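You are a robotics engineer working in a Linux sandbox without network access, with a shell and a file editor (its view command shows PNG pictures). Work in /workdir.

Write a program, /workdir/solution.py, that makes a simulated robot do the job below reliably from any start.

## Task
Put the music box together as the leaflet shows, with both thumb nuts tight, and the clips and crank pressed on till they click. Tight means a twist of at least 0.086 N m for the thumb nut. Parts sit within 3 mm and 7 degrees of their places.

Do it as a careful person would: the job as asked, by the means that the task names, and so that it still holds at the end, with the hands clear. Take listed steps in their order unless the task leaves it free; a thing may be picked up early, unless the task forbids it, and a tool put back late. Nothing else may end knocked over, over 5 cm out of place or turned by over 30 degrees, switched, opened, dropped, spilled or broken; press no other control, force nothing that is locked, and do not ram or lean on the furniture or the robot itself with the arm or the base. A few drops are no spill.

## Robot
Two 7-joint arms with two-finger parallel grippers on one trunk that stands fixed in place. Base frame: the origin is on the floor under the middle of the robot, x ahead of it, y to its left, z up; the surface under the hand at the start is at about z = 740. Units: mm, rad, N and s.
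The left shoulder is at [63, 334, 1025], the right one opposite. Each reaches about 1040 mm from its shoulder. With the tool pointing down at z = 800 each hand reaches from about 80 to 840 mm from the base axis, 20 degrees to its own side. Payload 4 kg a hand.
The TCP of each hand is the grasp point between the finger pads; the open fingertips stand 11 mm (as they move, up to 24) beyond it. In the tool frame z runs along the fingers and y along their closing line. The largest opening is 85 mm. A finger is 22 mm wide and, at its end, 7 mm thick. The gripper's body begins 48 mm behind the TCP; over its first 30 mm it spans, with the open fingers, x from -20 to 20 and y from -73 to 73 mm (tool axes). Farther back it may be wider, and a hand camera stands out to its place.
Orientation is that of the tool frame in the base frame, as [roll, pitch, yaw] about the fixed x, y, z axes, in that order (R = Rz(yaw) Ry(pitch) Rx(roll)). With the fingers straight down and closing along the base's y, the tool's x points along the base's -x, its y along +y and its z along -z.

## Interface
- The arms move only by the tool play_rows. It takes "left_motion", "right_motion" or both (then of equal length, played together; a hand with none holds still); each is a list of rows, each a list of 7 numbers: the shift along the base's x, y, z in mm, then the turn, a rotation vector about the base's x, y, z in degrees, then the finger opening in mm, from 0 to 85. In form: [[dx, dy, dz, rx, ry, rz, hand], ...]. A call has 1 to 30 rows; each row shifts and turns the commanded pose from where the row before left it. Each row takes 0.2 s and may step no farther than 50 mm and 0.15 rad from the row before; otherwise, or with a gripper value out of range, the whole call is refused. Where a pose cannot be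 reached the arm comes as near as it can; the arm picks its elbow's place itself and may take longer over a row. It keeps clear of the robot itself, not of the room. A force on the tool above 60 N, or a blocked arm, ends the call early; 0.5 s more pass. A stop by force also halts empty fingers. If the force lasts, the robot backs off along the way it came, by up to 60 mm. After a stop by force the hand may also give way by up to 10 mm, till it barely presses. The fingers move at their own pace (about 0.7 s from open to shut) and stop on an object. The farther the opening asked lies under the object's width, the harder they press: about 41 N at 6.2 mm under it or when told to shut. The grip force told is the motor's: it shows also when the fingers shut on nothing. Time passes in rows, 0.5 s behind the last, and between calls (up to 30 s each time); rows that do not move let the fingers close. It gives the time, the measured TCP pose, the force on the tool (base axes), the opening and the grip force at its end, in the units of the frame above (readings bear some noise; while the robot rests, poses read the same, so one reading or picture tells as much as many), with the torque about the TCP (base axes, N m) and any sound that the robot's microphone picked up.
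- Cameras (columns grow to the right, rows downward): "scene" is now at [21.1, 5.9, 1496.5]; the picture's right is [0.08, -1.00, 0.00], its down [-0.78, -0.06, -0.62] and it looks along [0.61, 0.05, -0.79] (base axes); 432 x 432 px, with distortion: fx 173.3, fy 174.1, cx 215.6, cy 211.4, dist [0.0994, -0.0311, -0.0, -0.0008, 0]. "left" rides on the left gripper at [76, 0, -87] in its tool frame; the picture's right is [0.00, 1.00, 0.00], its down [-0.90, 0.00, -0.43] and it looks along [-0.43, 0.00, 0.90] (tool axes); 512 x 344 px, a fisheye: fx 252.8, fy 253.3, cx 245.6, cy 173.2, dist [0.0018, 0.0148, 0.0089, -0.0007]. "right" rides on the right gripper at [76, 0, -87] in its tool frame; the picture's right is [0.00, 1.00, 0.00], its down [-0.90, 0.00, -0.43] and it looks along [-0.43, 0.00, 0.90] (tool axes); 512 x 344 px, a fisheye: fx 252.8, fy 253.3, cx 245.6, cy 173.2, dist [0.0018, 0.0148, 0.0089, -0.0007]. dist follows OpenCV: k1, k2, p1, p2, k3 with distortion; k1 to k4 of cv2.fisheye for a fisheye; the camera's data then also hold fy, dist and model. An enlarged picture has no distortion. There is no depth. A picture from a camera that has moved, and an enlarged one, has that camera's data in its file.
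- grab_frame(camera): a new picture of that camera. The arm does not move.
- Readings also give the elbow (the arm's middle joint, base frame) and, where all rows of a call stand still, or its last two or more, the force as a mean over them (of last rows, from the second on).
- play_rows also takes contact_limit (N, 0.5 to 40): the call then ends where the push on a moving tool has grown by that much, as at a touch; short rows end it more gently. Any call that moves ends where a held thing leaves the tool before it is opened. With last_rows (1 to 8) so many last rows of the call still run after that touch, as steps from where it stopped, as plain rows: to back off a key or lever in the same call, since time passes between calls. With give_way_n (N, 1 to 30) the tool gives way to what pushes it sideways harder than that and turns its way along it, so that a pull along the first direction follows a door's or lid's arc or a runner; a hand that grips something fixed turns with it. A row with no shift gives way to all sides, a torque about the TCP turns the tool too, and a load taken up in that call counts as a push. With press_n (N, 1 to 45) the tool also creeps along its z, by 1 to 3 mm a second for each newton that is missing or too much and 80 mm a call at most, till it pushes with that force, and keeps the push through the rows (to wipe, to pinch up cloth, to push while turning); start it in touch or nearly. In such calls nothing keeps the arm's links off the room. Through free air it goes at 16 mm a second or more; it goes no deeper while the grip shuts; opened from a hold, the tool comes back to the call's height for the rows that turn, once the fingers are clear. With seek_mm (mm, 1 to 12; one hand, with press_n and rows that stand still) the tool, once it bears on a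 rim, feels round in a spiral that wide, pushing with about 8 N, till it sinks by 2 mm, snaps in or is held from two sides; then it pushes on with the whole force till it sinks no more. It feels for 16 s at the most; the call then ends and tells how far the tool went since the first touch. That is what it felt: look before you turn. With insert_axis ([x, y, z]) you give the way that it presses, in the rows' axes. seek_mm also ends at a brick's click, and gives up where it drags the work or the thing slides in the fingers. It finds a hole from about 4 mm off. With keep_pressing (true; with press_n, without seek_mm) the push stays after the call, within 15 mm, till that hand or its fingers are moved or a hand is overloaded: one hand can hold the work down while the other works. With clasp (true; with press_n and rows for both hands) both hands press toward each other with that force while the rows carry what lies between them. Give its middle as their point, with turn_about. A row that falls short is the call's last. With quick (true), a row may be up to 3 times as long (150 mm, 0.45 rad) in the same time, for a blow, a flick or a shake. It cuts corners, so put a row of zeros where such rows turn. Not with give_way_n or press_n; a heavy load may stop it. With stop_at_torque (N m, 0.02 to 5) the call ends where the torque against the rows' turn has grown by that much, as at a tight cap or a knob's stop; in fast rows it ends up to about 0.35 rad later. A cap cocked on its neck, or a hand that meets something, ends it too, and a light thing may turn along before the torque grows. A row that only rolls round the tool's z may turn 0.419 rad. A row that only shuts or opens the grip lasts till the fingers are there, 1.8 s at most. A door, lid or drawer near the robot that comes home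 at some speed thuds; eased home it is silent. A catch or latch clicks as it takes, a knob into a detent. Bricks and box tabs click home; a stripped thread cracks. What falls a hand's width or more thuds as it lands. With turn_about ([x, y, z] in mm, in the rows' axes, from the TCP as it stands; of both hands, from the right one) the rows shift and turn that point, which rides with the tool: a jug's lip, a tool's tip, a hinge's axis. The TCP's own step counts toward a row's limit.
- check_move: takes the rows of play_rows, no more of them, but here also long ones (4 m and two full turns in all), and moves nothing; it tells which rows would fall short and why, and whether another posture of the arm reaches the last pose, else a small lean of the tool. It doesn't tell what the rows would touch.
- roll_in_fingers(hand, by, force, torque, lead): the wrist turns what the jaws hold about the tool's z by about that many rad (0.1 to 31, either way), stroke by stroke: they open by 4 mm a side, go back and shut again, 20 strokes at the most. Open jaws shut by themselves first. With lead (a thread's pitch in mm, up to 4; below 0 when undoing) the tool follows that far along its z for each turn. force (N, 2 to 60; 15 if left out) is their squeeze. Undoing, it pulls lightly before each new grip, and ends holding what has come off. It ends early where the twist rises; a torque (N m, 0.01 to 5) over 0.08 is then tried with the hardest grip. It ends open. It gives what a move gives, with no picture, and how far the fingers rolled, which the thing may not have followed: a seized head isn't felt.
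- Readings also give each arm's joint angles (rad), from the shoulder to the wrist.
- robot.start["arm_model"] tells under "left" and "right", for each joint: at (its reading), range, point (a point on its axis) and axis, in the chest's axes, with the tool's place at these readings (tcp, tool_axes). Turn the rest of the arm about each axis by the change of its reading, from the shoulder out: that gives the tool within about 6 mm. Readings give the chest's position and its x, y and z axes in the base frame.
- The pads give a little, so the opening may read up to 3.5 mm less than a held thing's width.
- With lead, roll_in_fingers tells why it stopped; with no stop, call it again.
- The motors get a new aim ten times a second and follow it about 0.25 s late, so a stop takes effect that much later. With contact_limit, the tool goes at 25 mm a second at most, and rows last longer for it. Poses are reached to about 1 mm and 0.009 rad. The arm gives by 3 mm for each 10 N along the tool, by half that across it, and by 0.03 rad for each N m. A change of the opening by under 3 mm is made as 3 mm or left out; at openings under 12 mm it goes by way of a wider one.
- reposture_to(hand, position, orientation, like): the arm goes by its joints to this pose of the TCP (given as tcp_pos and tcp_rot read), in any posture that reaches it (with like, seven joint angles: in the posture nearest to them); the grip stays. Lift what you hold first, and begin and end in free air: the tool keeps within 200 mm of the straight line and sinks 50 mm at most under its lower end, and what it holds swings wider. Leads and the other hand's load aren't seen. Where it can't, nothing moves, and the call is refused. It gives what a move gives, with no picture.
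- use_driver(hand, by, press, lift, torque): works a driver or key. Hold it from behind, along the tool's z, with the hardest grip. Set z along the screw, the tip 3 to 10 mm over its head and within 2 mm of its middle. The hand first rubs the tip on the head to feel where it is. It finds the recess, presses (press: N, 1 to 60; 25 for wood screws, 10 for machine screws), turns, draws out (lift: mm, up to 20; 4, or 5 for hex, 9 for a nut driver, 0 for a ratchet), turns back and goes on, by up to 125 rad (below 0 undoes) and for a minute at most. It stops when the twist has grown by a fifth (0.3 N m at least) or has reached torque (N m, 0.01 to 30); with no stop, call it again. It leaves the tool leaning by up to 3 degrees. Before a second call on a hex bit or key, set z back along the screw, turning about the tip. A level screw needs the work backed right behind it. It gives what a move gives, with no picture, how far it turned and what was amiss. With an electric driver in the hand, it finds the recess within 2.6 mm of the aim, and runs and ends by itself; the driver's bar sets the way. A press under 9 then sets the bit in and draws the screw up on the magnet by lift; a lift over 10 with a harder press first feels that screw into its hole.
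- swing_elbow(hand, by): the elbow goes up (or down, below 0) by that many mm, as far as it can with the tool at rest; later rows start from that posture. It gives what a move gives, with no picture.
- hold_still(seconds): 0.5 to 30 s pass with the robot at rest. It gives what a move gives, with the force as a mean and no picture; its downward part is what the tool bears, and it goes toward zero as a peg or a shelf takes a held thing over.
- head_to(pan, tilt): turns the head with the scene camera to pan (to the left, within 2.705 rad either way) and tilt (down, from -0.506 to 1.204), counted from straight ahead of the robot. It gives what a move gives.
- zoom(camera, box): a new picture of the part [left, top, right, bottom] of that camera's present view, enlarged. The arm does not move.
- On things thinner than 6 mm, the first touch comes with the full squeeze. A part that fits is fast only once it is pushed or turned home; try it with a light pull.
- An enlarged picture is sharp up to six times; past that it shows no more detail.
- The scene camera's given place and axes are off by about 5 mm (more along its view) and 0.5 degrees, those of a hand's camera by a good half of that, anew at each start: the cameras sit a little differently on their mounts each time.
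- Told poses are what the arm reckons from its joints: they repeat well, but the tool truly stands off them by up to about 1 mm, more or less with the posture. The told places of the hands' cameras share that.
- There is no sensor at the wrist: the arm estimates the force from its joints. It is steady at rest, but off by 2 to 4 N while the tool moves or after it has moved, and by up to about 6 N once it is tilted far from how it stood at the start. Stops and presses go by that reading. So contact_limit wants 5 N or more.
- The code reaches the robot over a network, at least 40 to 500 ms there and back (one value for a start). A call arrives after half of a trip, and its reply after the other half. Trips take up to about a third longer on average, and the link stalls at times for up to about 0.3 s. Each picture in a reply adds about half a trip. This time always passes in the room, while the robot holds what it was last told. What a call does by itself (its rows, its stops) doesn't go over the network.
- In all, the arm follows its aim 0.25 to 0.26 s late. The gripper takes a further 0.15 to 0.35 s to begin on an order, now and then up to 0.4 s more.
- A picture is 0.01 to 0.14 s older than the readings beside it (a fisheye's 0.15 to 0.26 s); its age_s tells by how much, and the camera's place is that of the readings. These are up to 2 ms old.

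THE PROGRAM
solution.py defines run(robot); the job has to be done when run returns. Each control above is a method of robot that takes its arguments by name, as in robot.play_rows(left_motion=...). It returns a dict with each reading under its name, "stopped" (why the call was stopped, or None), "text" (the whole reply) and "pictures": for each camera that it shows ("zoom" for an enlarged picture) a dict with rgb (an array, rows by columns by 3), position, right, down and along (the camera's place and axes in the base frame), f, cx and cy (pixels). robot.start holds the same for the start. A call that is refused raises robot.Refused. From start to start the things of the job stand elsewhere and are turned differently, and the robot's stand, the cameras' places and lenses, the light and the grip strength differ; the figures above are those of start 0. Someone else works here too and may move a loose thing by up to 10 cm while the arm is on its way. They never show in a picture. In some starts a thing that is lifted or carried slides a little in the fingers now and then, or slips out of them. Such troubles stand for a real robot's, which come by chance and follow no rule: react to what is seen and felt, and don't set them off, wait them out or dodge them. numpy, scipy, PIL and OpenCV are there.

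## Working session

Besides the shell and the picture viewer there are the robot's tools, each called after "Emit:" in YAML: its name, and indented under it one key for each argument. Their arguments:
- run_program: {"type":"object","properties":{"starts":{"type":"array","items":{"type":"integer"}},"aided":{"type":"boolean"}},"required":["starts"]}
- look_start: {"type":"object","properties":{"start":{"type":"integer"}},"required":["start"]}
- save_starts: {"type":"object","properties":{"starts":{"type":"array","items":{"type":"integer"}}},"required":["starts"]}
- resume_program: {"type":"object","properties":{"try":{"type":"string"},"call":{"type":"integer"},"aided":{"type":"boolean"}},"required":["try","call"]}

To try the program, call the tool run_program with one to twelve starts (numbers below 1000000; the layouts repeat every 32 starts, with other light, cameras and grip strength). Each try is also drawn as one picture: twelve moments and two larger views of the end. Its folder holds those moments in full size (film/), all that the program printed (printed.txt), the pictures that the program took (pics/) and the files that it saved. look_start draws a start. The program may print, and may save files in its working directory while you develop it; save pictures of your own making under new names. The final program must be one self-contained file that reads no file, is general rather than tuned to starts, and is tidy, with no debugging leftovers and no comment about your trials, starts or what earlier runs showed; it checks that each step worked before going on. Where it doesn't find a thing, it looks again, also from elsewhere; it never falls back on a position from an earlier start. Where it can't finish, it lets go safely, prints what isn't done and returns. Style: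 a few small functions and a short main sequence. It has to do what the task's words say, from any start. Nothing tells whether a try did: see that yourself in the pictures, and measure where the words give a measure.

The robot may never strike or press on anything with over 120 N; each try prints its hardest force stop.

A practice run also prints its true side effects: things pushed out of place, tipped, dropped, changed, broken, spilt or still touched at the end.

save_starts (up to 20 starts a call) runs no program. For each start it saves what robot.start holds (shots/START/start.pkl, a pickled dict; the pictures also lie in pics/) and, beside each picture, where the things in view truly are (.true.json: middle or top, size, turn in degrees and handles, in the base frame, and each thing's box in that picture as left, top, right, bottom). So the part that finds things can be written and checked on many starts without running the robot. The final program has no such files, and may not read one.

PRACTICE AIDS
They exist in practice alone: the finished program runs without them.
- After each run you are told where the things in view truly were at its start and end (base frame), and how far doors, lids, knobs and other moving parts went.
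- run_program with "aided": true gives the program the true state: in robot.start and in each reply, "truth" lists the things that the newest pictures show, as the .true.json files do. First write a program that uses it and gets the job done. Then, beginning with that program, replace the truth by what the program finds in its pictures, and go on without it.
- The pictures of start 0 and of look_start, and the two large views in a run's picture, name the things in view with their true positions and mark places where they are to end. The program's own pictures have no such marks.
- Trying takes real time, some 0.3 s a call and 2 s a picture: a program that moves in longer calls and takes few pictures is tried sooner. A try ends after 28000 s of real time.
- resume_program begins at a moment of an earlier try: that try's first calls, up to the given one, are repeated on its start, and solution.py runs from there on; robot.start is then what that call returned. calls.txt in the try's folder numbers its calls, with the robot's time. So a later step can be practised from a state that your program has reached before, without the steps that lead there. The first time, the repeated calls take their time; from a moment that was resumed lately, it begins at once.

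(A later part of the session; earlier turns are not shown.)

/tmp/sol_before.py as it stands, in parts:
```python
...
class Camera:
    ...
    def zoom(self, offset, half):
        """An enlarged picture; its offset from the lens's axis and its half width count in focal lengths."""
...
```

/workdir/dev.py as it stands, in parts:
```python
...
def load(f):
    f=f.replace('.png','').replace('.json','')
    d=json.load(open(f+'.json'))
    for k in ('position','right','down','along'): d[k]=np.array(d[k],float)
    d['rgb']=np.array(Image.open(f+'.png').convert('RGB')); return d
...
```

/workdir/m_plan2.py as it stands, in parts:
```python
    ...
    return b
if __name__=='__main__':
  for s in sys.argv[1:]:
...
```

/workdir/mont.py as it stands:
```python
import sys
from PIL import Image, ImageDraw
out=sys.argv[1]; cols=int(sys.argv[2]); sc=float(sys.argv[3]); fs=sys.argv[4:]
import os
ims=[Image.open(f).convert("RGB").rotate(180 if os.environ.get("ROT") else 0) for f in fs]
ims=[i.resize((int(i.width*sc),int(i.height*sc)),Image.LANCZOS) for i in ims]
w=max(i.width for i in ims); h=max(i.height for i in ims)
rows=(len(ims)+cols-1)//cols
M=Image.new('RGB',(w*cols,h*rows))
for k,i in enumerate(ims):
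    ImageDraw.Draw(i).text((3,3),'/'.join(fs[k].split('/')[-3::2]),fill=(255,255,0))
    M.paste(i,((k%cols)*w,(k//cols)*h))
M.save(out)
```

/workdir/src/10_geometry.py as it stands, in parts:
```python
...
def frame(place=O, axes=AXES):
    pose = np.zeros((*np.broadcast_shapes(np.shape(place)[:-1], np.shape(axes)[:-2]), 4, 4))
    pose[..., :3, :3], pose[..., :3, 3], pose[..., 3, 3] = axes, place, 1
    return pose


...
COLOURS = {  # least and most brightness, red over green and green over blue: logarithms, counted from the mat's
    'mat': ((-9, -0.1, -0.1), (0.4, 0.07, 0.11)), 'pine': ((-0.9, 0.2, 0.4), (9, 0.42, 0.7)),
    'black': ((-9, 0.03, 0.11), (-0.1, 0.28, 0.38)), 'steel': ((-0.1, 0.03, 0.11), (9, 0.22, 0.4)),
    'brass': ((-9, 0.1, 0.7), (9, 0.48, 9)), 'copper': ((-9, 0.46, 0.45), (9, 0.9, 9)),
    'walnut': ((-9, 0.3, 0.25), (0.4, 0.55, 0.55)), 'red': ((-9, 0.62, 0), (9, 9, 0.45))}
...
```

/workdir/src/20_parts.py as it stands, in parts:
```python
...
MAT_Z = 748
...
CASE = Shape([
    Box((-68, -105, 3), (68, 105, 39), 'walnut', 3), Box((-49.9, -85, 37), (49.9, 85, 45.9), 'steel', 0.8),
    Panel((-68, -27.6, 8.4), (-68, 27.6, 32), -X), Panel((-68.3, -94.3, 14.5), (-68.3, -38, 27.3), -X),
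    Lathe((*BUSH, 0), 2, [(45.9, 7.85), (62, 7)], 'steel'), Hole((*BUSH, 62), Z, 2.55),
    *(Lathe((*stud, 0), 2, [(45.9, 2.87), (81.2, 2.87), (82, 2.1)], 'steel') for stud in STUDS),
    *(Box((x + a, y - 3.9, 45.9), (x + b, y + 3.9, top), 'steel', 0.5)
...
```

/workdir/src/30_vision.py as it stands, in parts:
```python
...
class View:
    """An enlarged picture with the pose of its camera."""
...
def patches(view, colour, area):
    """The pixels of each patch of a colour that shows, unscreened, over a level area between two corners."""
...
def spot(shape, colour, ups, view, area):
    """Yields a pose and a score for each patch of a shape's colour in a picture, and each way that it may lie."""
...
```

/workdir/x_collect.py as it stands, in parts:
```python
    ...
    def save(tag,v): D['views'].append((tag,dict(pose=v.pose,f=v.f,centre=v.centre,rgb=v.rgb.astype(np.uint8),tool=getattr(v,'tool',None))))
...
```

Emit:
run_program:
  starts: [20,21,22,23,24,25,26,27,28,29,30,31]

```text
start 20: the program ran to its end; ended at 1634 s after 574 calls; force stops 0; side effects: none; picture: runs/029_start20/film.png
truly, at the start (base frame, mm): pin cylinder middle [659.0, 214.0, 772.0], turned -1.0 degrees; comb block middle [477.0, 25.0, 758.0], turned -119.0 degrees; steel comb middle [474.0, 127.0, 759.0], turned -92.0 degrees; flywheel middle [691.0, -135.0, 767.0], turned -9.0 degrees; trinket drawer middle [442.0, -496.0, 760.0], turned 171.0 degrees; clear cover middle [588.0, -464.0, 789.0], turned -90.0 degrees; bearing clip middle [678.0, 62.0, 754.0], turned -130.0 degrees; bearing clip middle [392.0, 210.0, 751.0], turned 178.0 degrees; thumb nut middle [733.0, 151.0, 750.0], turned -93.0 degrees; thumb nut middle [402.0, -92.0, 755.0],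 turned 17.0 degrees; crank middle [413.0, -386.0, 763.0], turned -168.0 degrees; music box case middle [597.0, -86.0, 789.0], turned -92.0 degrees; music box work board middle [552.0, -85.0, 758.0], turned -92.0 degrees
truly, at the end (base frame, mm): pin cylinder middle [617.0, -121.0, 818.0], turned -1.0 degrees; comb block middle [566.0, -95.0, 804.0], turned -92.0 degrees; steel comb middle [576.0, -96.0, 817.0], turned -92.0 degrees; flywheel middle [575.0, -18.0, 813.0], turned 125.0 degrees; trinket drawer middle [556.0, -86.0, 769.0], turned -92.0 degrees; clear cover middle [600.0, -88.0, 828.0], turned -92.0 degrees; bearing clip middle [616.0, -150.0, 825.0], turned -91.0 degrees; bearing clip middle [619.0, -39.0, 825.0], turned 88.0 degrees; thumb nut middle [565.0, -119.0, 827.0], turned -111.0 degrees; thumb nut middle [566.0, -71.0, 827.0], turned 76.0 degrees; crank middle [614.0, -221.0, 806.0], turned -1.0 degrees
Trying again: the right arm was stopped in row 7 (right hand): the held thing left the tool; the commanded pose is now the measured one.
The music box is put together.

start 21: the program ran to its end; ended at 1684 s after 567 calls; force stops 0; side effects: none; picture: runs/029_start21/film.png
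truly, at the start (base frame, mm): pin cylinder middle [729.0, 258.0, 772.0], turned 2.0 degrees; comb block middle [799.0, 336.0, 756.0], turned 31.0 degrees; steel comb middle [549.0, 160.0, 759.0], turned -88.0 degrees; flywheel middle [636.0, -192.0, 767.0], turned -2.0 degrees; trinket drawer middle [662.0, -375.0, 761.0], turned 1.0 degrees; clear cover middle [810.0, -381.0, 787.0], turned 96.0 degrees; bearing clip middle [510.0, 67.0, 754.0], turned -52.0 degrees; bearing clip middle [822.0, 97.0, 748.0], turned -13.0 degrees; thumb nut middle [631.0, 95.0, 755.0], turned -14.0 degrees; thumb nut middle [557.0, -106.0, 755.0], turned -163.0 degrees; crank middle [546.0, -378.0, 763.0], turned -79.0 degrees; music box work board middle [640.0, -47.0, 758.0], turned -88.0 degrees; music box case middle [685.0, -45.0, 789.0], turned -88.0 degrees
truly, at the end (base frame, mm): pin cylinder middle [707.0, -79.0, 818.0], turned 3.0 degrees; comb block middle [654.0, -57.0, 804.0], turned 92.0 degrees; steel comb middle [665.0, -56.0, 817.0], turned -88.0 degrees; flywheel middle [659.0, 21.0, 813.0], turned -17.0 degrees; trinket drawer middle [644.0, -48.0, 769.0], turned -88.0 degrees; clear cover middle [687.0, -47.0, 828.0], turned -88.0 degrees; bearing clip middle [704.0, 3.0, 825.0], turned 92.0 degrees; bearing clip middle [708.0, -108.0, 825.0], turned 95.0 degrees; thumb nut middle [655.0, -80.0, 827.0], turned -28.0 degrees; thumb nut middle [653.0, -32.0, 827.0], turned -180.0 degrees; crank middle [711.0, -179.0, 806.0], turned 2.0 degrees
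Trying again: the right arm was stopped in row 7 (right hand): the held thing left the tool; the commanded pose is now the measured one.
Trying again: the clear cover does not sit right.
The music box is put together.

start 22: the program ran to its end; ended at 1532 s after 566 calls; force stops 0; side effects: none; picture: runs/029_start22/film.png
truly, at the start (base frame, mm): pin cylinder middle [749.0, 177.0, 772.0], turned -4.0 degrees; comb block middle [758.0, 44.0, 758.0], turned -169.0 degrees; steel comb middle [559.0, 99.0, 759.0], turned -94.0 degrees; flywheel middle [507.0, -194.0, 767.0], turned 135.0 degrees; trinket drawer middle [503.0, -483.0, 766.0], turned -77.0 degrees; clear cover middle [678.0, -476.0, 789.0], turned 68.0 degrees; bearing clip middle [559.0, 30.0, 754.0], turned -45.0 degrees; bearing clip middle [630.0, 99.0, 754.0], turned 128.0 degrees; thumb nut middle [643.0, 314.0, 751.0], turned 151.0 degrees; thumb nut middle [476.0, -9.0, 755.0], turned 5.0 degrees; crank middle [560.0, -365.0, 763.0], turned -177.0 degrees; music box case middle [672.0, -120.0, 789.0], turned -94.0 degrees; music box work board middle [627.0, -116.0, 758.0], turned -94.0 degrees
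truly, at the end (base frame, mm): pin cylinder middle [692.0, -158.0, 818.0], turned 175.0 degrees; comb block middle [642.0, -129.0, 804.0], turned -95.0 degrees; steel comb middle [654.0, -130.0, 817.0], turned -96.0 degrees; flywheel middle [657.0, -53.0, 813.0], turned -1.0 degrees; trinket drawer middle [633.0, -120.0, 769.0], turned -95.0 degrees; clear cover middle [677.0, -124.0, 828.0], turned -95.0 degrees; bearing clip middle [689.0, -187.0, 825.0], turned -94.0 degrees; bearing clip middle [699.0, -76.0, 825.0], turned 83.0 degrees; thumb nut middle [640.0, -153.0, 827.0], turned -67.0 degrees; thumb nut middle [644.0, -105.0, 827.0], turned -3.0 degrees; crank middle [683.0, -257.0, 806.0], turned -5.0 degrees
Trying again: the trinket drawer does not go in.
The music box is put together.

start 23: the program ran to its end; ended at 1776 s after 550 calls; force stops 0; side effects: none; picture: runs/029_start23/film.png
truly, at the start (base frame, mm): pin cylinder middle [766.0, 300.0, 772.0], turned -6.0 degrees; comb block middle [514.0, 313.0, 758.0], turned 59.0 degrees; steel comb middle [574.0, 229.0, 759.0], turned -96.0 degrees; flywheel middle [554.0, 90.0, 767.0], turned 85.0 degrees; trinket drawer middle [534.0, -351.0, 767.0], turned -84.0 degrees; clear cover middle [682.0, -378.0, 789.0], turned 79.0 degrees; bearing clip middle [674.0, 452.0, 748.0], turned 97.0 degrees; bearing clip middle [727.0, 139.0, 754.0], turned -137.0 degrees; thumb nut middle [580.0, 137.0, 755.0], turned 111.0 degrees; thumb nut middle [496.0, 106.0, 755.0], turned -10.0 degrees; crank middle [561.0, -268.0, 763.0], turned 149.0 degrees; music box work board middle [635.0, 11.0, 758.0], turned -96.0 degrees; music box case middle [680.0, 6.0, 789.0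], turned -96.0 degrees
truly, at the end (base frame, mm): pin cylinder middle [703.0, -26.0, 818.0], turned 176.0 degrees; comb block middle [653.0, 3.0, 804.0], turned 86.0 degrees; steel comb middle [664.0, 2.0, 817.0], turned -94.0 degrees; flywheel middle [667.0, 79.0, 813.0], turned 27.0 degrees; trinket drawer middle [644.0, 12.0, 769.0], turned -94.0 degrees; clear cover middle [687.0, 8.0, 828.0], turned -94.0 degrees; bearing clip middle [701.0, -55.0, 825.0], turned -93.0 degrees; bearing clip middle [710.0, 57.0, 825.0], turned 85.0 degrees; thumb nut middle [655.0, 27.0, 827.0], turned 135.0 degrees; thumb nut middle [651.0, -21.0, 827.0], turned 77.0 degrees; crank middle [697.0, -125.0, 806.0], turned -4.0 degrees
Trying again: the bearing clip is not in the fingers.
Trying again: the left arm was stopped in row 9 (left hand): the held thing left the tool; the commanded pose is now the measured one.
Trying again: the right arm was stopped in row 6 (right hand): the held thing left the tool; the commanded pose is now the measured one.
The music box is put together.

start 24: the program ran to its end; ended at 61 s after 62 calls; force stops 0; side effects: none; picture: runs/029_start24/film.png
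truly, at the start (base frame, mm): pin cylinder middle [806.0, 178.0, 772.0], turned -2.0 degrees; comb block middle [529.0, -161.0, 758.0], turned -136.0 degrees; steel comb middle [619.0, 94.0, 759.0], turned -92.0 degrees; flywheel middle [552.0, -244.0, 767.0], turned 10.0 degrees; trinket drawer middle [589.0, -486.0, 766.0], turned -175.0 degrees; clear cover middle [765.0, -500.0, 789.0], turned -143.0 degrees; bearing clip middle [678.0, 72.0, 754.0], turned 149.0 degrees; bearing clip middle [607.0, 171.0, 754.0], turned -42.0 degrees; thumb nut middle [540.0, 277.0, 751.0], turned 86.0 degrees; thumb nut middle [722.0, 314.0, 750.0], turned 5.0 degrees; crank middle [611.0, -364.0, 763.0], turned -150.0 degrees; music box work board middle [694.0, -119.0, 758.0], turned -92.0 degrees; music box case middle [739.0, -121.0, 789.0], turned -92.0 degrees
truly, at the end (base frame, mm): pin cylinder middle [806.0, 178.0, 772.0], turned -2.0 degrees; comb block middle [529.0, -161.0, 758.0], turned -136.0 degrees; steel comb middle [619.0, 94.0, 759.0], turned -92.0 degrees; flywheel middle [552.0, -244.0, 767.0], turned 10.0 degrees; trinket drawer middle [589.0, -486.0, 766.0], turned -175.0 degrees; clear cover middle [765.0, -500.0, 789.0], turned -143.0 degrees; bearing clip middle [678.0, 72.0, 754.0], turned 149.0 degrees; bearing clip middle [607.0, 171.0, 754.0], turned -42.0 degrees; thumb nut middle [540.0, 277.0, 751.0], turned 86.0 degrees; thumb nut middle [722.0, 314.0, 750.0], turned 5.0 degrees; crank middle [611.0, -364.0, 763.0], turned -150.0 degrees
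Trying again: the case is nowhere to be seen.
Trying again: the case is nowhere to be seen.
Trying again: the case is nowhere to be seen.
Trying again: the case is nowhere to be seen.
Trying again: the case is nowhere to be seen.
Trying again: the case is nowhere to be seen.
Trying again: the case is nowhere to be seen.
Trying again: the case is nowhere to be seen.
Trying again: the case is nowhere to be seen.
Stopped: the case is nowhere to be seen. Not fitted: pin cylinder, bearing clip, bearing clip, flywheel, comb block, steel comb, thumb nut, thumb nut, trinket drawer, crank, clear cover.

start 25: the program ran to its end; ended at 1665 s after 598 calls; force stops 0; side effects: none; picture: runs/029_start25/film.png
truly, at the start (base frame, mm): pin cylinder middle [742.0, 308.0, 772.0], turned 6.0 degrees; comb block middle [561.0, 353.0, 758.0], turned 111.0 degrees; steel comb middle [569.0, 199.0, 759.0], turned -85.0 degrees; flywheel middle [515.0, -198.0, 759.0], turned 18.0 degrees; trinket drawer middle [655.0, -407.0, 764.0], turned 56.0 degrees; clear cover middle [839.0, -333.0, 789.0], turned -14.0 degrees; bearing clip middle [628.0, 130.0, 754.0], turned -104.0 degrees; bearing clip middle [647.0, 215.0, 754.0], turned 61.0 degrees; thumb nut middle [527.0, 279.0, 755.0], turned 22.0 degrees; thumb nut middle [493.0, 373.0, 755.0], turned -125.0 degrees; crank middle [571.0, -276.0, 763.0], turned 2.0 degrees; music box work board middle [672.0, -2.0, 758.0], turned -85.0 degrees; music box case middle [717.0, 2.0, 789.0], turned -85.0 degrees
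truly, at the end (base frame, mm): pin cylinder middle [745.0, -26.0, 818.0], turned -174.0 degrees; comb block middle [691.0, -7.0, 804.0], turned -83.0 degrees; steel comb middle [702.0, -5.0, 817.0], turned -84.0 degrees; flywheel middle [691.0, 71.0, 813.0], turned -52.0 degrees; trinket drawer middle [680.0, 0.0, 769.0], turned -84.0 degrees; clear cover middle [723.0, 6.0, 828.0], turned -84.0 degrees; bearing clip middle [749.0, -55.0, 825.0], turned 96.0 degrees; bearing clip middle [737.0, 57.0, 825.0], turned 95.0 degrees; thumb nut middle [689.0, 17.0, 827.0], turned 30.0 degrees; thumb nut middle [694.0, -30.0, 827.0], turned 159.0 degrees; crank middle [755.0, -125.0, 806.0], turned 6.0 degrees
Trying again: the right arm was stopped in row 10 (right hand): the held thing left the tool; the commanded pose is now the measured one.
The music box is put together.

start 26: the program ran to its end; ended at 1461 s after 493 calls; force stops 0; side effects: none; picture: runs/029_start26/film.png
truly, at the start (base frame, mm): pin cylinder middle [627.0, 415.0, 772.0], turned 4.0 degrees; comb block middle [430.0, 450.0, 758.0], turned 40.0 degrees; steel comb middle [451.0, 310.0, 759.0], turned -86.0 degrees; flywheel middle [477.0, -129.0, 767.0], turned -172.0 degrees; trinket drawer middle [485.0, -293.0, 764.0], turned -165.0 degrees; clear cover middle [609.0, -207.0, 789.0], turned 90.0 degrees; bearing clip middle [571.0, 476.0, 754.0], turned -91.0 degrees; bearing clip middle [687.0, 327.0, 754.0], turned -5.0 degrees; thumb nut middle [433.0, 185.0, 755.0], turned 23.0 degrees; thumb nut middle [630.0, 250.0, 755.0], turned -79.0 degrees; crank middle [508.0, -178.0, 763.0], turned 125.0 degrees; music box work board middle [550.0, 107.0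, 758.0], turned -86.0 degrees; music box case middle [595.0, 110.0, 789.0], turned -86.0 degrees
truly, at the end (base frame, mm): pin cylinder middle [617.0, 78.0, 818.0], turned 4.0 degrees; comb block middle [564.0, 100.0, 804.0], turned 94.0 degrees; steel comb middle [574.0, 100.0, 817.0], turned -86.0 degrees; flywheel middle [566.0, 177.0, 813.0], turned -172.0 degrees; trinket drawer middle [553.0, 107.0, 769.0], turned -86.0 degrees; clear cover middle [597.0, 111.0, 828.0], turned -86.0 degrees; bearing clip middle [611.0, 161.0, 825.0], turned 95.0 degrees; bearing clip middle [619.0, 49.0, 825.0], turned -86.0 degrees; thumb nut middle [565.0, 76.0, 827.0], turned -11.0 degrees; thumb nut middle [562.0, 123.0, 827.0], turned 177.0 degrees; crank middle [623.0, -21.0, 806.0], turned 4.0 degrees
Trying again: the pin cylinder does not sit right.
The music box is put together.

start 27: the program ran to its end; ended at 1826 s after 637 calls; force stops 0; side effects: none; picture: runs/029_start27/film.png
truly, at the start (base frame, mm): pin cylinder middle [685.0, 286.0, 772.0], turned 4.0 degrees; comb block middle [796.0, -8.0, 751.0], turned -97.0 degrees; steel comb middle [508.0, 183.0, 759.0], turned -86.0 degrees; flywheel middle [490.0, -65.0, 767.0], turned -80.0 degrees; trinket drawer middle [571.0, -415.0, 765.0], turned 33.0 degrees; clear cover middle [717.0, -346.0, 789.0], turned -104.0 degrees; bearing clip middle [503.0, 36.0, 754.0], turned -126.0 degrees; bearing clip middle [600.0, 356.0, 754.0], turned -178.0 degrees; thumb nut middle [437.0, 357.0, 755.0], turned -59.0 degrees; thumb nut middle [494.0, 405.0, 750.0], turned 9.0 degrees; crank middle [597.0, -299.0, 763.0], turned -160.0 degrees; music box case middle [651.0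, -18.0, 789.0], turned -86.0 degrees; music box work board middle [606.0, -21.0, 758.0], turned -86.0 degrees
truly, at the end (base frame, mm): pin cylinder middle [674.0, -53.0, 818.0], turned 3.0 degrees; comb block middle [621.0, -31.0, 804.0], turned 93.0 degrees; steel comb middle [631.0, -30.0, 817.0], turned -87.0 degrees; flywheel middle [625.0, 46.0, 813.0], turned -156.0 degrees; trinket drawer middle [610.0, -24.0, 769.0], turned -87.0 degrees; clear cover middle [654.0, -21.0, 828.0], turned -87.0 degrees; bearing clip middle [670.0, 29.0, 825.0], turned 93.0 degrees; bearing clip middle [675.0, -83.0, 825.0], turned -87.0 degrees; thumb nut middle [619.0, -7.0, 827.0], turned -81.0 degrees; thumb nut middle [622.0, -55.0, 827.0], turned 48.0 degrees; crank middle [680.0, -153.0, 806.0], turned 3.0 degrees
Trying again: the thumb nut is not in the fingers.
Trying again: the thumb nut is not in the fingers.
Trying again: the left arm was stopped in row 24 (left hand): the held thing left the tool; the commanded pose is now the measured one.
Trying again: the trinket drawer does not go in.
The music box is put together.

start 28: the program ran to its end; ended at 1481 s after 499 calls; force stops 0; side effects: none; picture: runs/029_start28/film.png
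truly, at the start (base frame, mm): pin cylinder middle [681.0, 276.0, 772.0], turned 1.0 degrees; comb block middle [483.0, 64.0, 758.0], turned 45.0 degrees; steel comb middle [500.0, 181.0, 759.0], turned -89.0 degrees; flywheel middle [457.0, -183.0, 767.0], turned -122.0 degrees; trinket drawer middle [521.0, -438.0, 761.0], turned -180.0 degrees; clear cover middle [676.0, -419.0, 788.0], turned 180.0 degrees; bearing clip middle [736.0, 224.0, 754.0], turned -34.0 degrees; bearing clip middle [446.0, 283.0, 754.0], turned -23.0 degrees; thumb nut middle [733.0, 123.0, 755.0], turned 106.0 degrees; thumb nut middle [448.0, 130.0, 755.0], turned 63.0 degrees; crank middle [490.0, -335.0, 763.0], turned 121.0 degrees; music box work board middle [587.0, -27.0, 758.0], turned -89.0 degrees; music box case middle [632.0, -27.0, 789.0], turned -89.0 degrees
truly, at the end (base frame, mm): pin cylinder middle [657.0, -60.0, 818.0], turned 2.0 degrees; comb block middle [604.0, -36.0, 804.0], turned 91.0 degrees; steel comb middle [615.0, -36.0, 817.0], turned -89.0 degrees; flywheel middle [611.0, 41.0, 813.0], turned 43.0 degrees; trinket drawer middle [594.0, -28.0, 769.0], turned -89.0 degrees; clear cover middle [637.0, -28.0, 828.0], turned -89.0 degrees; bearing clip middle [657.0, -89.0, 825.0], turned -88.0 degrees; bearing clip middle [655.0, 23.0, 825.0], turned 91.0 degrees; thumb nut middle [604.0, -60.0, 827.0], turned 98.0 degrees; thumb nut middle [603.0, -12.0, 827.0], turned -50.0 degrees; crank middle [659.0, -160.0, 806.0], turned 2.0 degrees
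The music box is put together.

start 29: the program ran to its end; ended at 1369 s after 467 calls; force stops 0; side effects: none; picture: runs/029_start29/film.png
truly, at the start (base frame, mm): pin cylinder middle [751.0, 319.0, 772.0], turned -2.0 degrees; comb block middle [555.0, 103.0, 758.0], turned 27.0 degrees; steel comb middle [564.0, 235.0, 759.0], turned -92.0 degrees; flywheel middle [472.0, -356.0, 767.0], turned 86.0 degrees; trinket drawer middle [567.0, -383.0, 763.0], turned 27.0 degrees; clear cover middle [736.0, -302.0, 789.0], turned 84.0 degrees; bearing clip middle [491.0, 224.0, 754.0], turned -85.0 degrees; bearing clip middle [801.0, 106.0, 754.0], turned -81.0 degrees; thumb nut middle [528.0, 348.0, 755.0], turned 62.0 degrees; thumb nut middle [558.0, 427.0, 755.0], turned -118.0 degrees; crank middle [514.0, -239.0, 763.0], turned 11.0 degrees; music box work board middle [639.0, 22.0, 758.0], turned -92.0 degrees; music box case middle [684.0, 20.0, 789.0], turned -92.0 degrees
truly, at the end (base frame, mm): pin cylinder middle [705.0, -13.0, 818.0], turned 178.0 degrees; comb block middle [653.0, 13.0, 804.0], turned 88.0 degrees; steel comb middle [665.0, 13.0, 817.0], turned -92.0 degrees; flywheel middle [664.0, 90.0, 813.0], turned 41.0 degrees; trinket drawer middle [644.0, 22.0, 769.0], turned -92.0 degrees; clear cover middle [689.0, 21.0, 828.0], turned -92.0 degrees; bearing clip middle [707.0, 69.0, 825.0], turned 90.0 degrees; bearing clip middle [704.0, -43.0, 825.0], turned -91.0 degrees; thumb nut middle [653.0, -11.0, 827.0], turned -71.0 degrees; thumb nut middle [654.0, 37.0, 827.0], turned -129.0 degrees; crank middle [703.0, -113.0, 806.0], turned -1.0 degrees
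The music box is put together.

start 30: the program ran to its end; ended at 1867 s after 581 calls; force stops 0; side effects: none; picture: runs/029_start30/film.png
truly, at the start (base frame, mm): pin cylinder middle [720.0, 158.0, 772.0], turned -2.0 degrees; comb block middle [507.0, -113.0, 758.0], turned -35.0 degrees; steel comb middle [533.0, 74.0, 759.0], turned -92.0 degrees; flywheel middle [424.0, -447.0, 759.0], turned 76.0 degrees; trinket drawer middle [525.0, -464.0, 766.0], turned 91.0 degrees; clear cover middle [660.0, -510.0, 789.0], turned -91.0 degrees; bearing clip middle [468.0, 262.0, 754.0], turned -150.0 degrees; bearing clip middle [588.0, 267.0, 754.0], turned 27.0 degrees; thumb nut middle [674.0, 249.0, 755.0], turned 134.0 degrees; thumb nut middle [467.0, 81.0, 755.0], turned 124.0 degrees; crank middle [765.0, -427.0, 751.0], turned -18.0 degrees; music box case middle [653.0, -141.0, 789.0], turned -92.0 degrees; music box work board middle [608.0, -139.0, 758.0], turned -92.0 degrees
truly, at the end (base frame, mm): pin cylinder middle [673.0, -177.0, 818.0], turned -3.0 degrees; comb block middle [623.0, -149.0, 804.0], turned -93.0 degrees; steel comb middle [634.0, -150.0, 817.0], turned -93.0 degrees; flywheel middle [634.0, -73.0, 813.0], turned 76.0 degrees; trinket drawer middle [613.0, -141.0, 769.0], turned -93.0 degrees; clear cover middle [657.0, -143.0, 828.0], turned -92.0 degrees; bearing clip middle [672.0, -206.0, 825.0], turned -92.0 degrees; bearing clip middle [677.0, -94.0, 825.0], turned 87.0 degrees; thumb nut middle [621.0, -174.0, 827.0], turned 117.0 degrees; thumb nut middle [623.0, -126.0, 827.0], turned -170.0 degrees; crank middle [668.0, -276.0, 806.0], turned -3.0 degrees
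Trying again: no hand can get at the crank as it lies.
Trying again: the right arm was stopped in row 15 (right hand): the held thing left the tool; the commanded pose is now the measured one.
Trying again: the crank is not in the fingers.
The music box is put together.

start 31: the program ran to its end; ended at 1632 s after 557 calls; force stops 0; side effects: none; picture: runs/029_start31/film.png
truly, at the start (base frame, mm): pin cylinder middle [623.0, 228.0, 772.0], turned 1.0 degrees; comb block middle [413.0, 18.0, 758.0], turned -134.0 degrees; steel comb middle [440.0, 135.0, 759.0], turned -89.0 degrees; flywheel middle [394.0, -303.0, 767.0], turned -133.0 degrees; trinket drawer middle [438.0, -443.0, 766.0], turned 11.0 degrees; clear cover middle [603.0, -393.0, 789.0], turned -5.0 degrees; bearing clip middle [554.0, 151.0, 754.0], turned -103.0 degrees; bearing clip middle [681.0, -1.0, 754.0], turned -175.0 degrees; thumb nut middle [392.0, 327.0, 755.0], turned 168.0 degrees; thumb nut middle [351.0, -52.0, 748.0], turned -134.0 degrees; crank middle [481.0, -336.0, 763.0], turned 36.0 degrees; music box case middle [571.0, -74.0, 789.0], turned -89.0 degrees; music box work board middle [526.0, -74.0, 758.0], turned -89.0 degrees
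truly, at the end (base frame, mm): pin cylinder middle [593.0, -106.0, 818.0], turned 1.0 degrees; comb block middle [541.0, -81.0, 804.0], turned 90.0 degrees; steel comb middle [551.0, -81.0, 817.0], turned -90.0 degrees; flywheel middle [547.0, -4.0, 813.0], turned 92.0 degrees; trinket drawer middle [530.0, -73.0, 769.0], turned -90.0 degrees; clear cover middle [575.0, -73.0, 828.0], turned -90.0 degrees; bearing clip middle [592.0, -23.0, 825.0], turned 90.0 degrees; bearing clip middle [593.0, -135.0, 825.0], turned -89.0 degrees; thumb nut middle [540.0, -106.0, 827.0], turned 6.0 degrees; thumb nut middle [540.0, -58.0, 827.0], turned -109.0 degrees; crank middle [594.0, -205.0, 806.0], turned 1.0 degrees
Trying again: the bearing clip is not in its seat.
Trying again: the steel comb is not in the fingers.
The music box is put together.
```

```bash
cd /workdir && cp solution.py keep/solution_029.py && cp -r src /tmp/src_029; ls runs/029_start24/pics | head -8; rm -f v/a.png; python3 mont.py v/a.png 3 0.85 $(ls runs/029_start24/pics/*zoom*.png | head -3)
```

```text
000_left.json
000_left.png
000_right.json
000_right.png
000_scene.json
000_scene.png
006_zoom.json
006_zoom.png
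```

View /workdir/v/a.png

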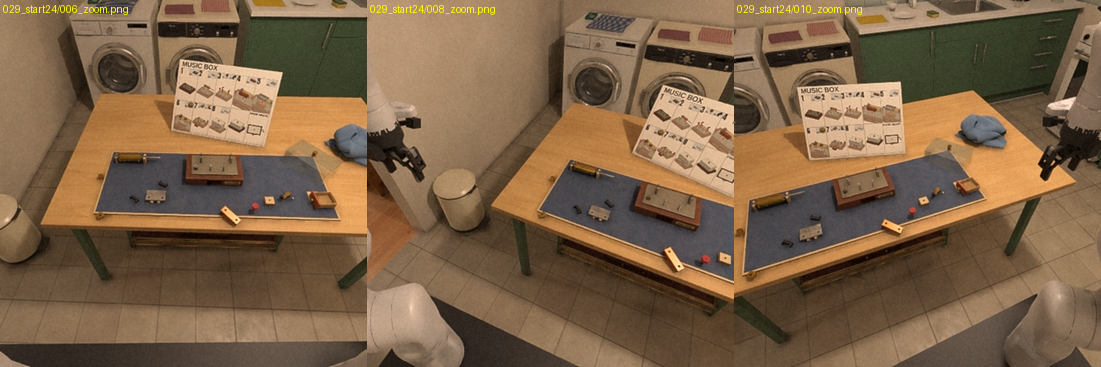

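```bash
cd /workdir && cat dev.py | head -20; cat > t2.py <<'EOF'
from dd import *
import json
np.set_printoptions(precision=2,suppress=True,linewidth=200)
def vw(f):
    j=json.load(open(f.replace('.png','.json'))); j['rgb']=np.array(Image.open(f).convert('RGB')); v=View({k:(np.array(x) if isinstance(x,list) else x) for k,x in j.items()}); v.pose=frame(-MAT_Z*Z)@v.pose; return v
def tones(v): return np.log(cv2.GaussianBlur(v.rgb, (0, 0), 0.7) + 8) @ np.array([[1 / 3, 1, 0], [1 / 3, -1, 1], [1 / 3, 0, -1]])
if __name__=='__main__':
  for f in sorted(glob.glob('runs/029_start24/pics/*zoom.png'))[:3]+[sorted(glob.glob(f'runs/029_start{s}/pics/*zoom.png'))[0] for s in (20,21,22)]:
    v=vw(f); t=tones(v); mat=(np.abs(t-[4.35,-.09,-.14])<(0.7,.1,.12)).all(-1)
    fs=list(spot(CASE,'walnut',[Z],v,np.array([(300,-700,0),(1100,700,0)])))
    print(f[5:],'%.3f'%mat.mean(),np.median(t[mat],0),[(p[:3,3].round(),round(s,2)) for p,s in fs], sorted(len(p) for p in patches(v,'walnut',np.array([(300,-700,0),(1100,700,0)])))[-4:])
  v=vw('runs/029_start24/pics/006_zoom.png'); im=v.rgb.copy(); m=v.colours>>list(COLOURS).index('walnut')&1; im[m>0]=(0,255,0)
  Image.fromarray(np.hstack([v.rgb[170:330,200:400],im[170:330,200:400]]).astype(np.uint8)).resize((1200,480),0).save('v/a.png')
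EOF
rm -f v/a.png; python3 t2.py
```

```text
import os; os.environ.setdefault("OPENBLAS_NUM_THREADS","1")
import json,glob,numpy as np,cv2
from PIL import Image
from scipy.spatial.transform import Rotation as Rot
np.set_printoptions(precision=2,suppress=True,linewidth=170)
def load(f):
    f=f.replace('.png','').replace('.json','')
    d=json.load(open(f+'.json'))
    for k in ('position','right','down','along'): d[k]=np.array(d[k],float)
    d['rgb']=np.array(Image.open(f+'.png').convert('RGB')); return d
def zooms(run): return [load(f) for f in sorted(glob.glob(run+'/pics/*_zoom.png'),key=lambda f:int(f.split('/')[-1].split('_')[0]))]
def proj(p,P):
    d=np.asarray(P,float)-p['position']; z=d@p['along']
    return np.stack([p['cx']+p['f']*(d@p['right'])/z,p['cy']+p['f']*(d@p['down'])/z],-1)
def ortho(p,o,a,b,ra,rb,s=4,grid=10,gamma=1):
    A,B=np.meshgrid(np.arange(ra[0],ra[1],1/s),np.arange(rb[0],rb[1],1/s))
    uv=proj(p,np.array(o,float)+A[...,None]*np.array(a)+B[...,None]*np.array(b)).astype(np.float32)
    im=cv2.remap(p['rgb'],uv[...,0],uv[...,1],cv2.INTER_CUBIC)
    im=(255*(im/255)**gamma).astype(np.uint8); ov=im.copy()
    for v in np.arange(np.ceil(ra[0]/grid)*grid,ra[1],grid):
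029_start24/pics/006_zoom.png 0.006 [ 4.77 -0.04 -0.06] [(array([ 751., -101.,   -3.]), np.float64(0.42))] [29, 91, 707, 23640]
029_start24/pics/008_zoom.png 0.001 [ 4.45  0.01 -0.04] [(array([ 753., -103.,   -3.]), np.float64(0.36)), (array([ 798., -172.,   -3.]), np.float64(0.21))] [107, 280, 530, 21701]
029_start24/pics/010_zoom.png 0.007 [ 4.79 -0.04 -0.05] [(array([ 746., -118.,   -2.]), np.float64(0.45)), (array([ 401., -435.,   -3.]), np.float64(0.15))] [28, 111, 833, 16023]
029_start20/pics/006_zoom.png 0.103 [ 4.4  -0.11 -0.14] [(array([604., -82.,  -2.]), np.float64(0.66))] [52, 52, 71, 994]
029_start21/pics/006_zoom.png 0.091 [ 4.54 -0.07 -0.1 ] [(array([692., -42.,  -2.]), np.float64(0.67))] [25, 29, 66, 927]
029_start22/pics/006_zoom.png 0.086 [ 4.4  -0.06 -0.14] [(array([ 677., -113.,   -3.]), np.float64(0.67))] [27, 27, 32, 921]
```

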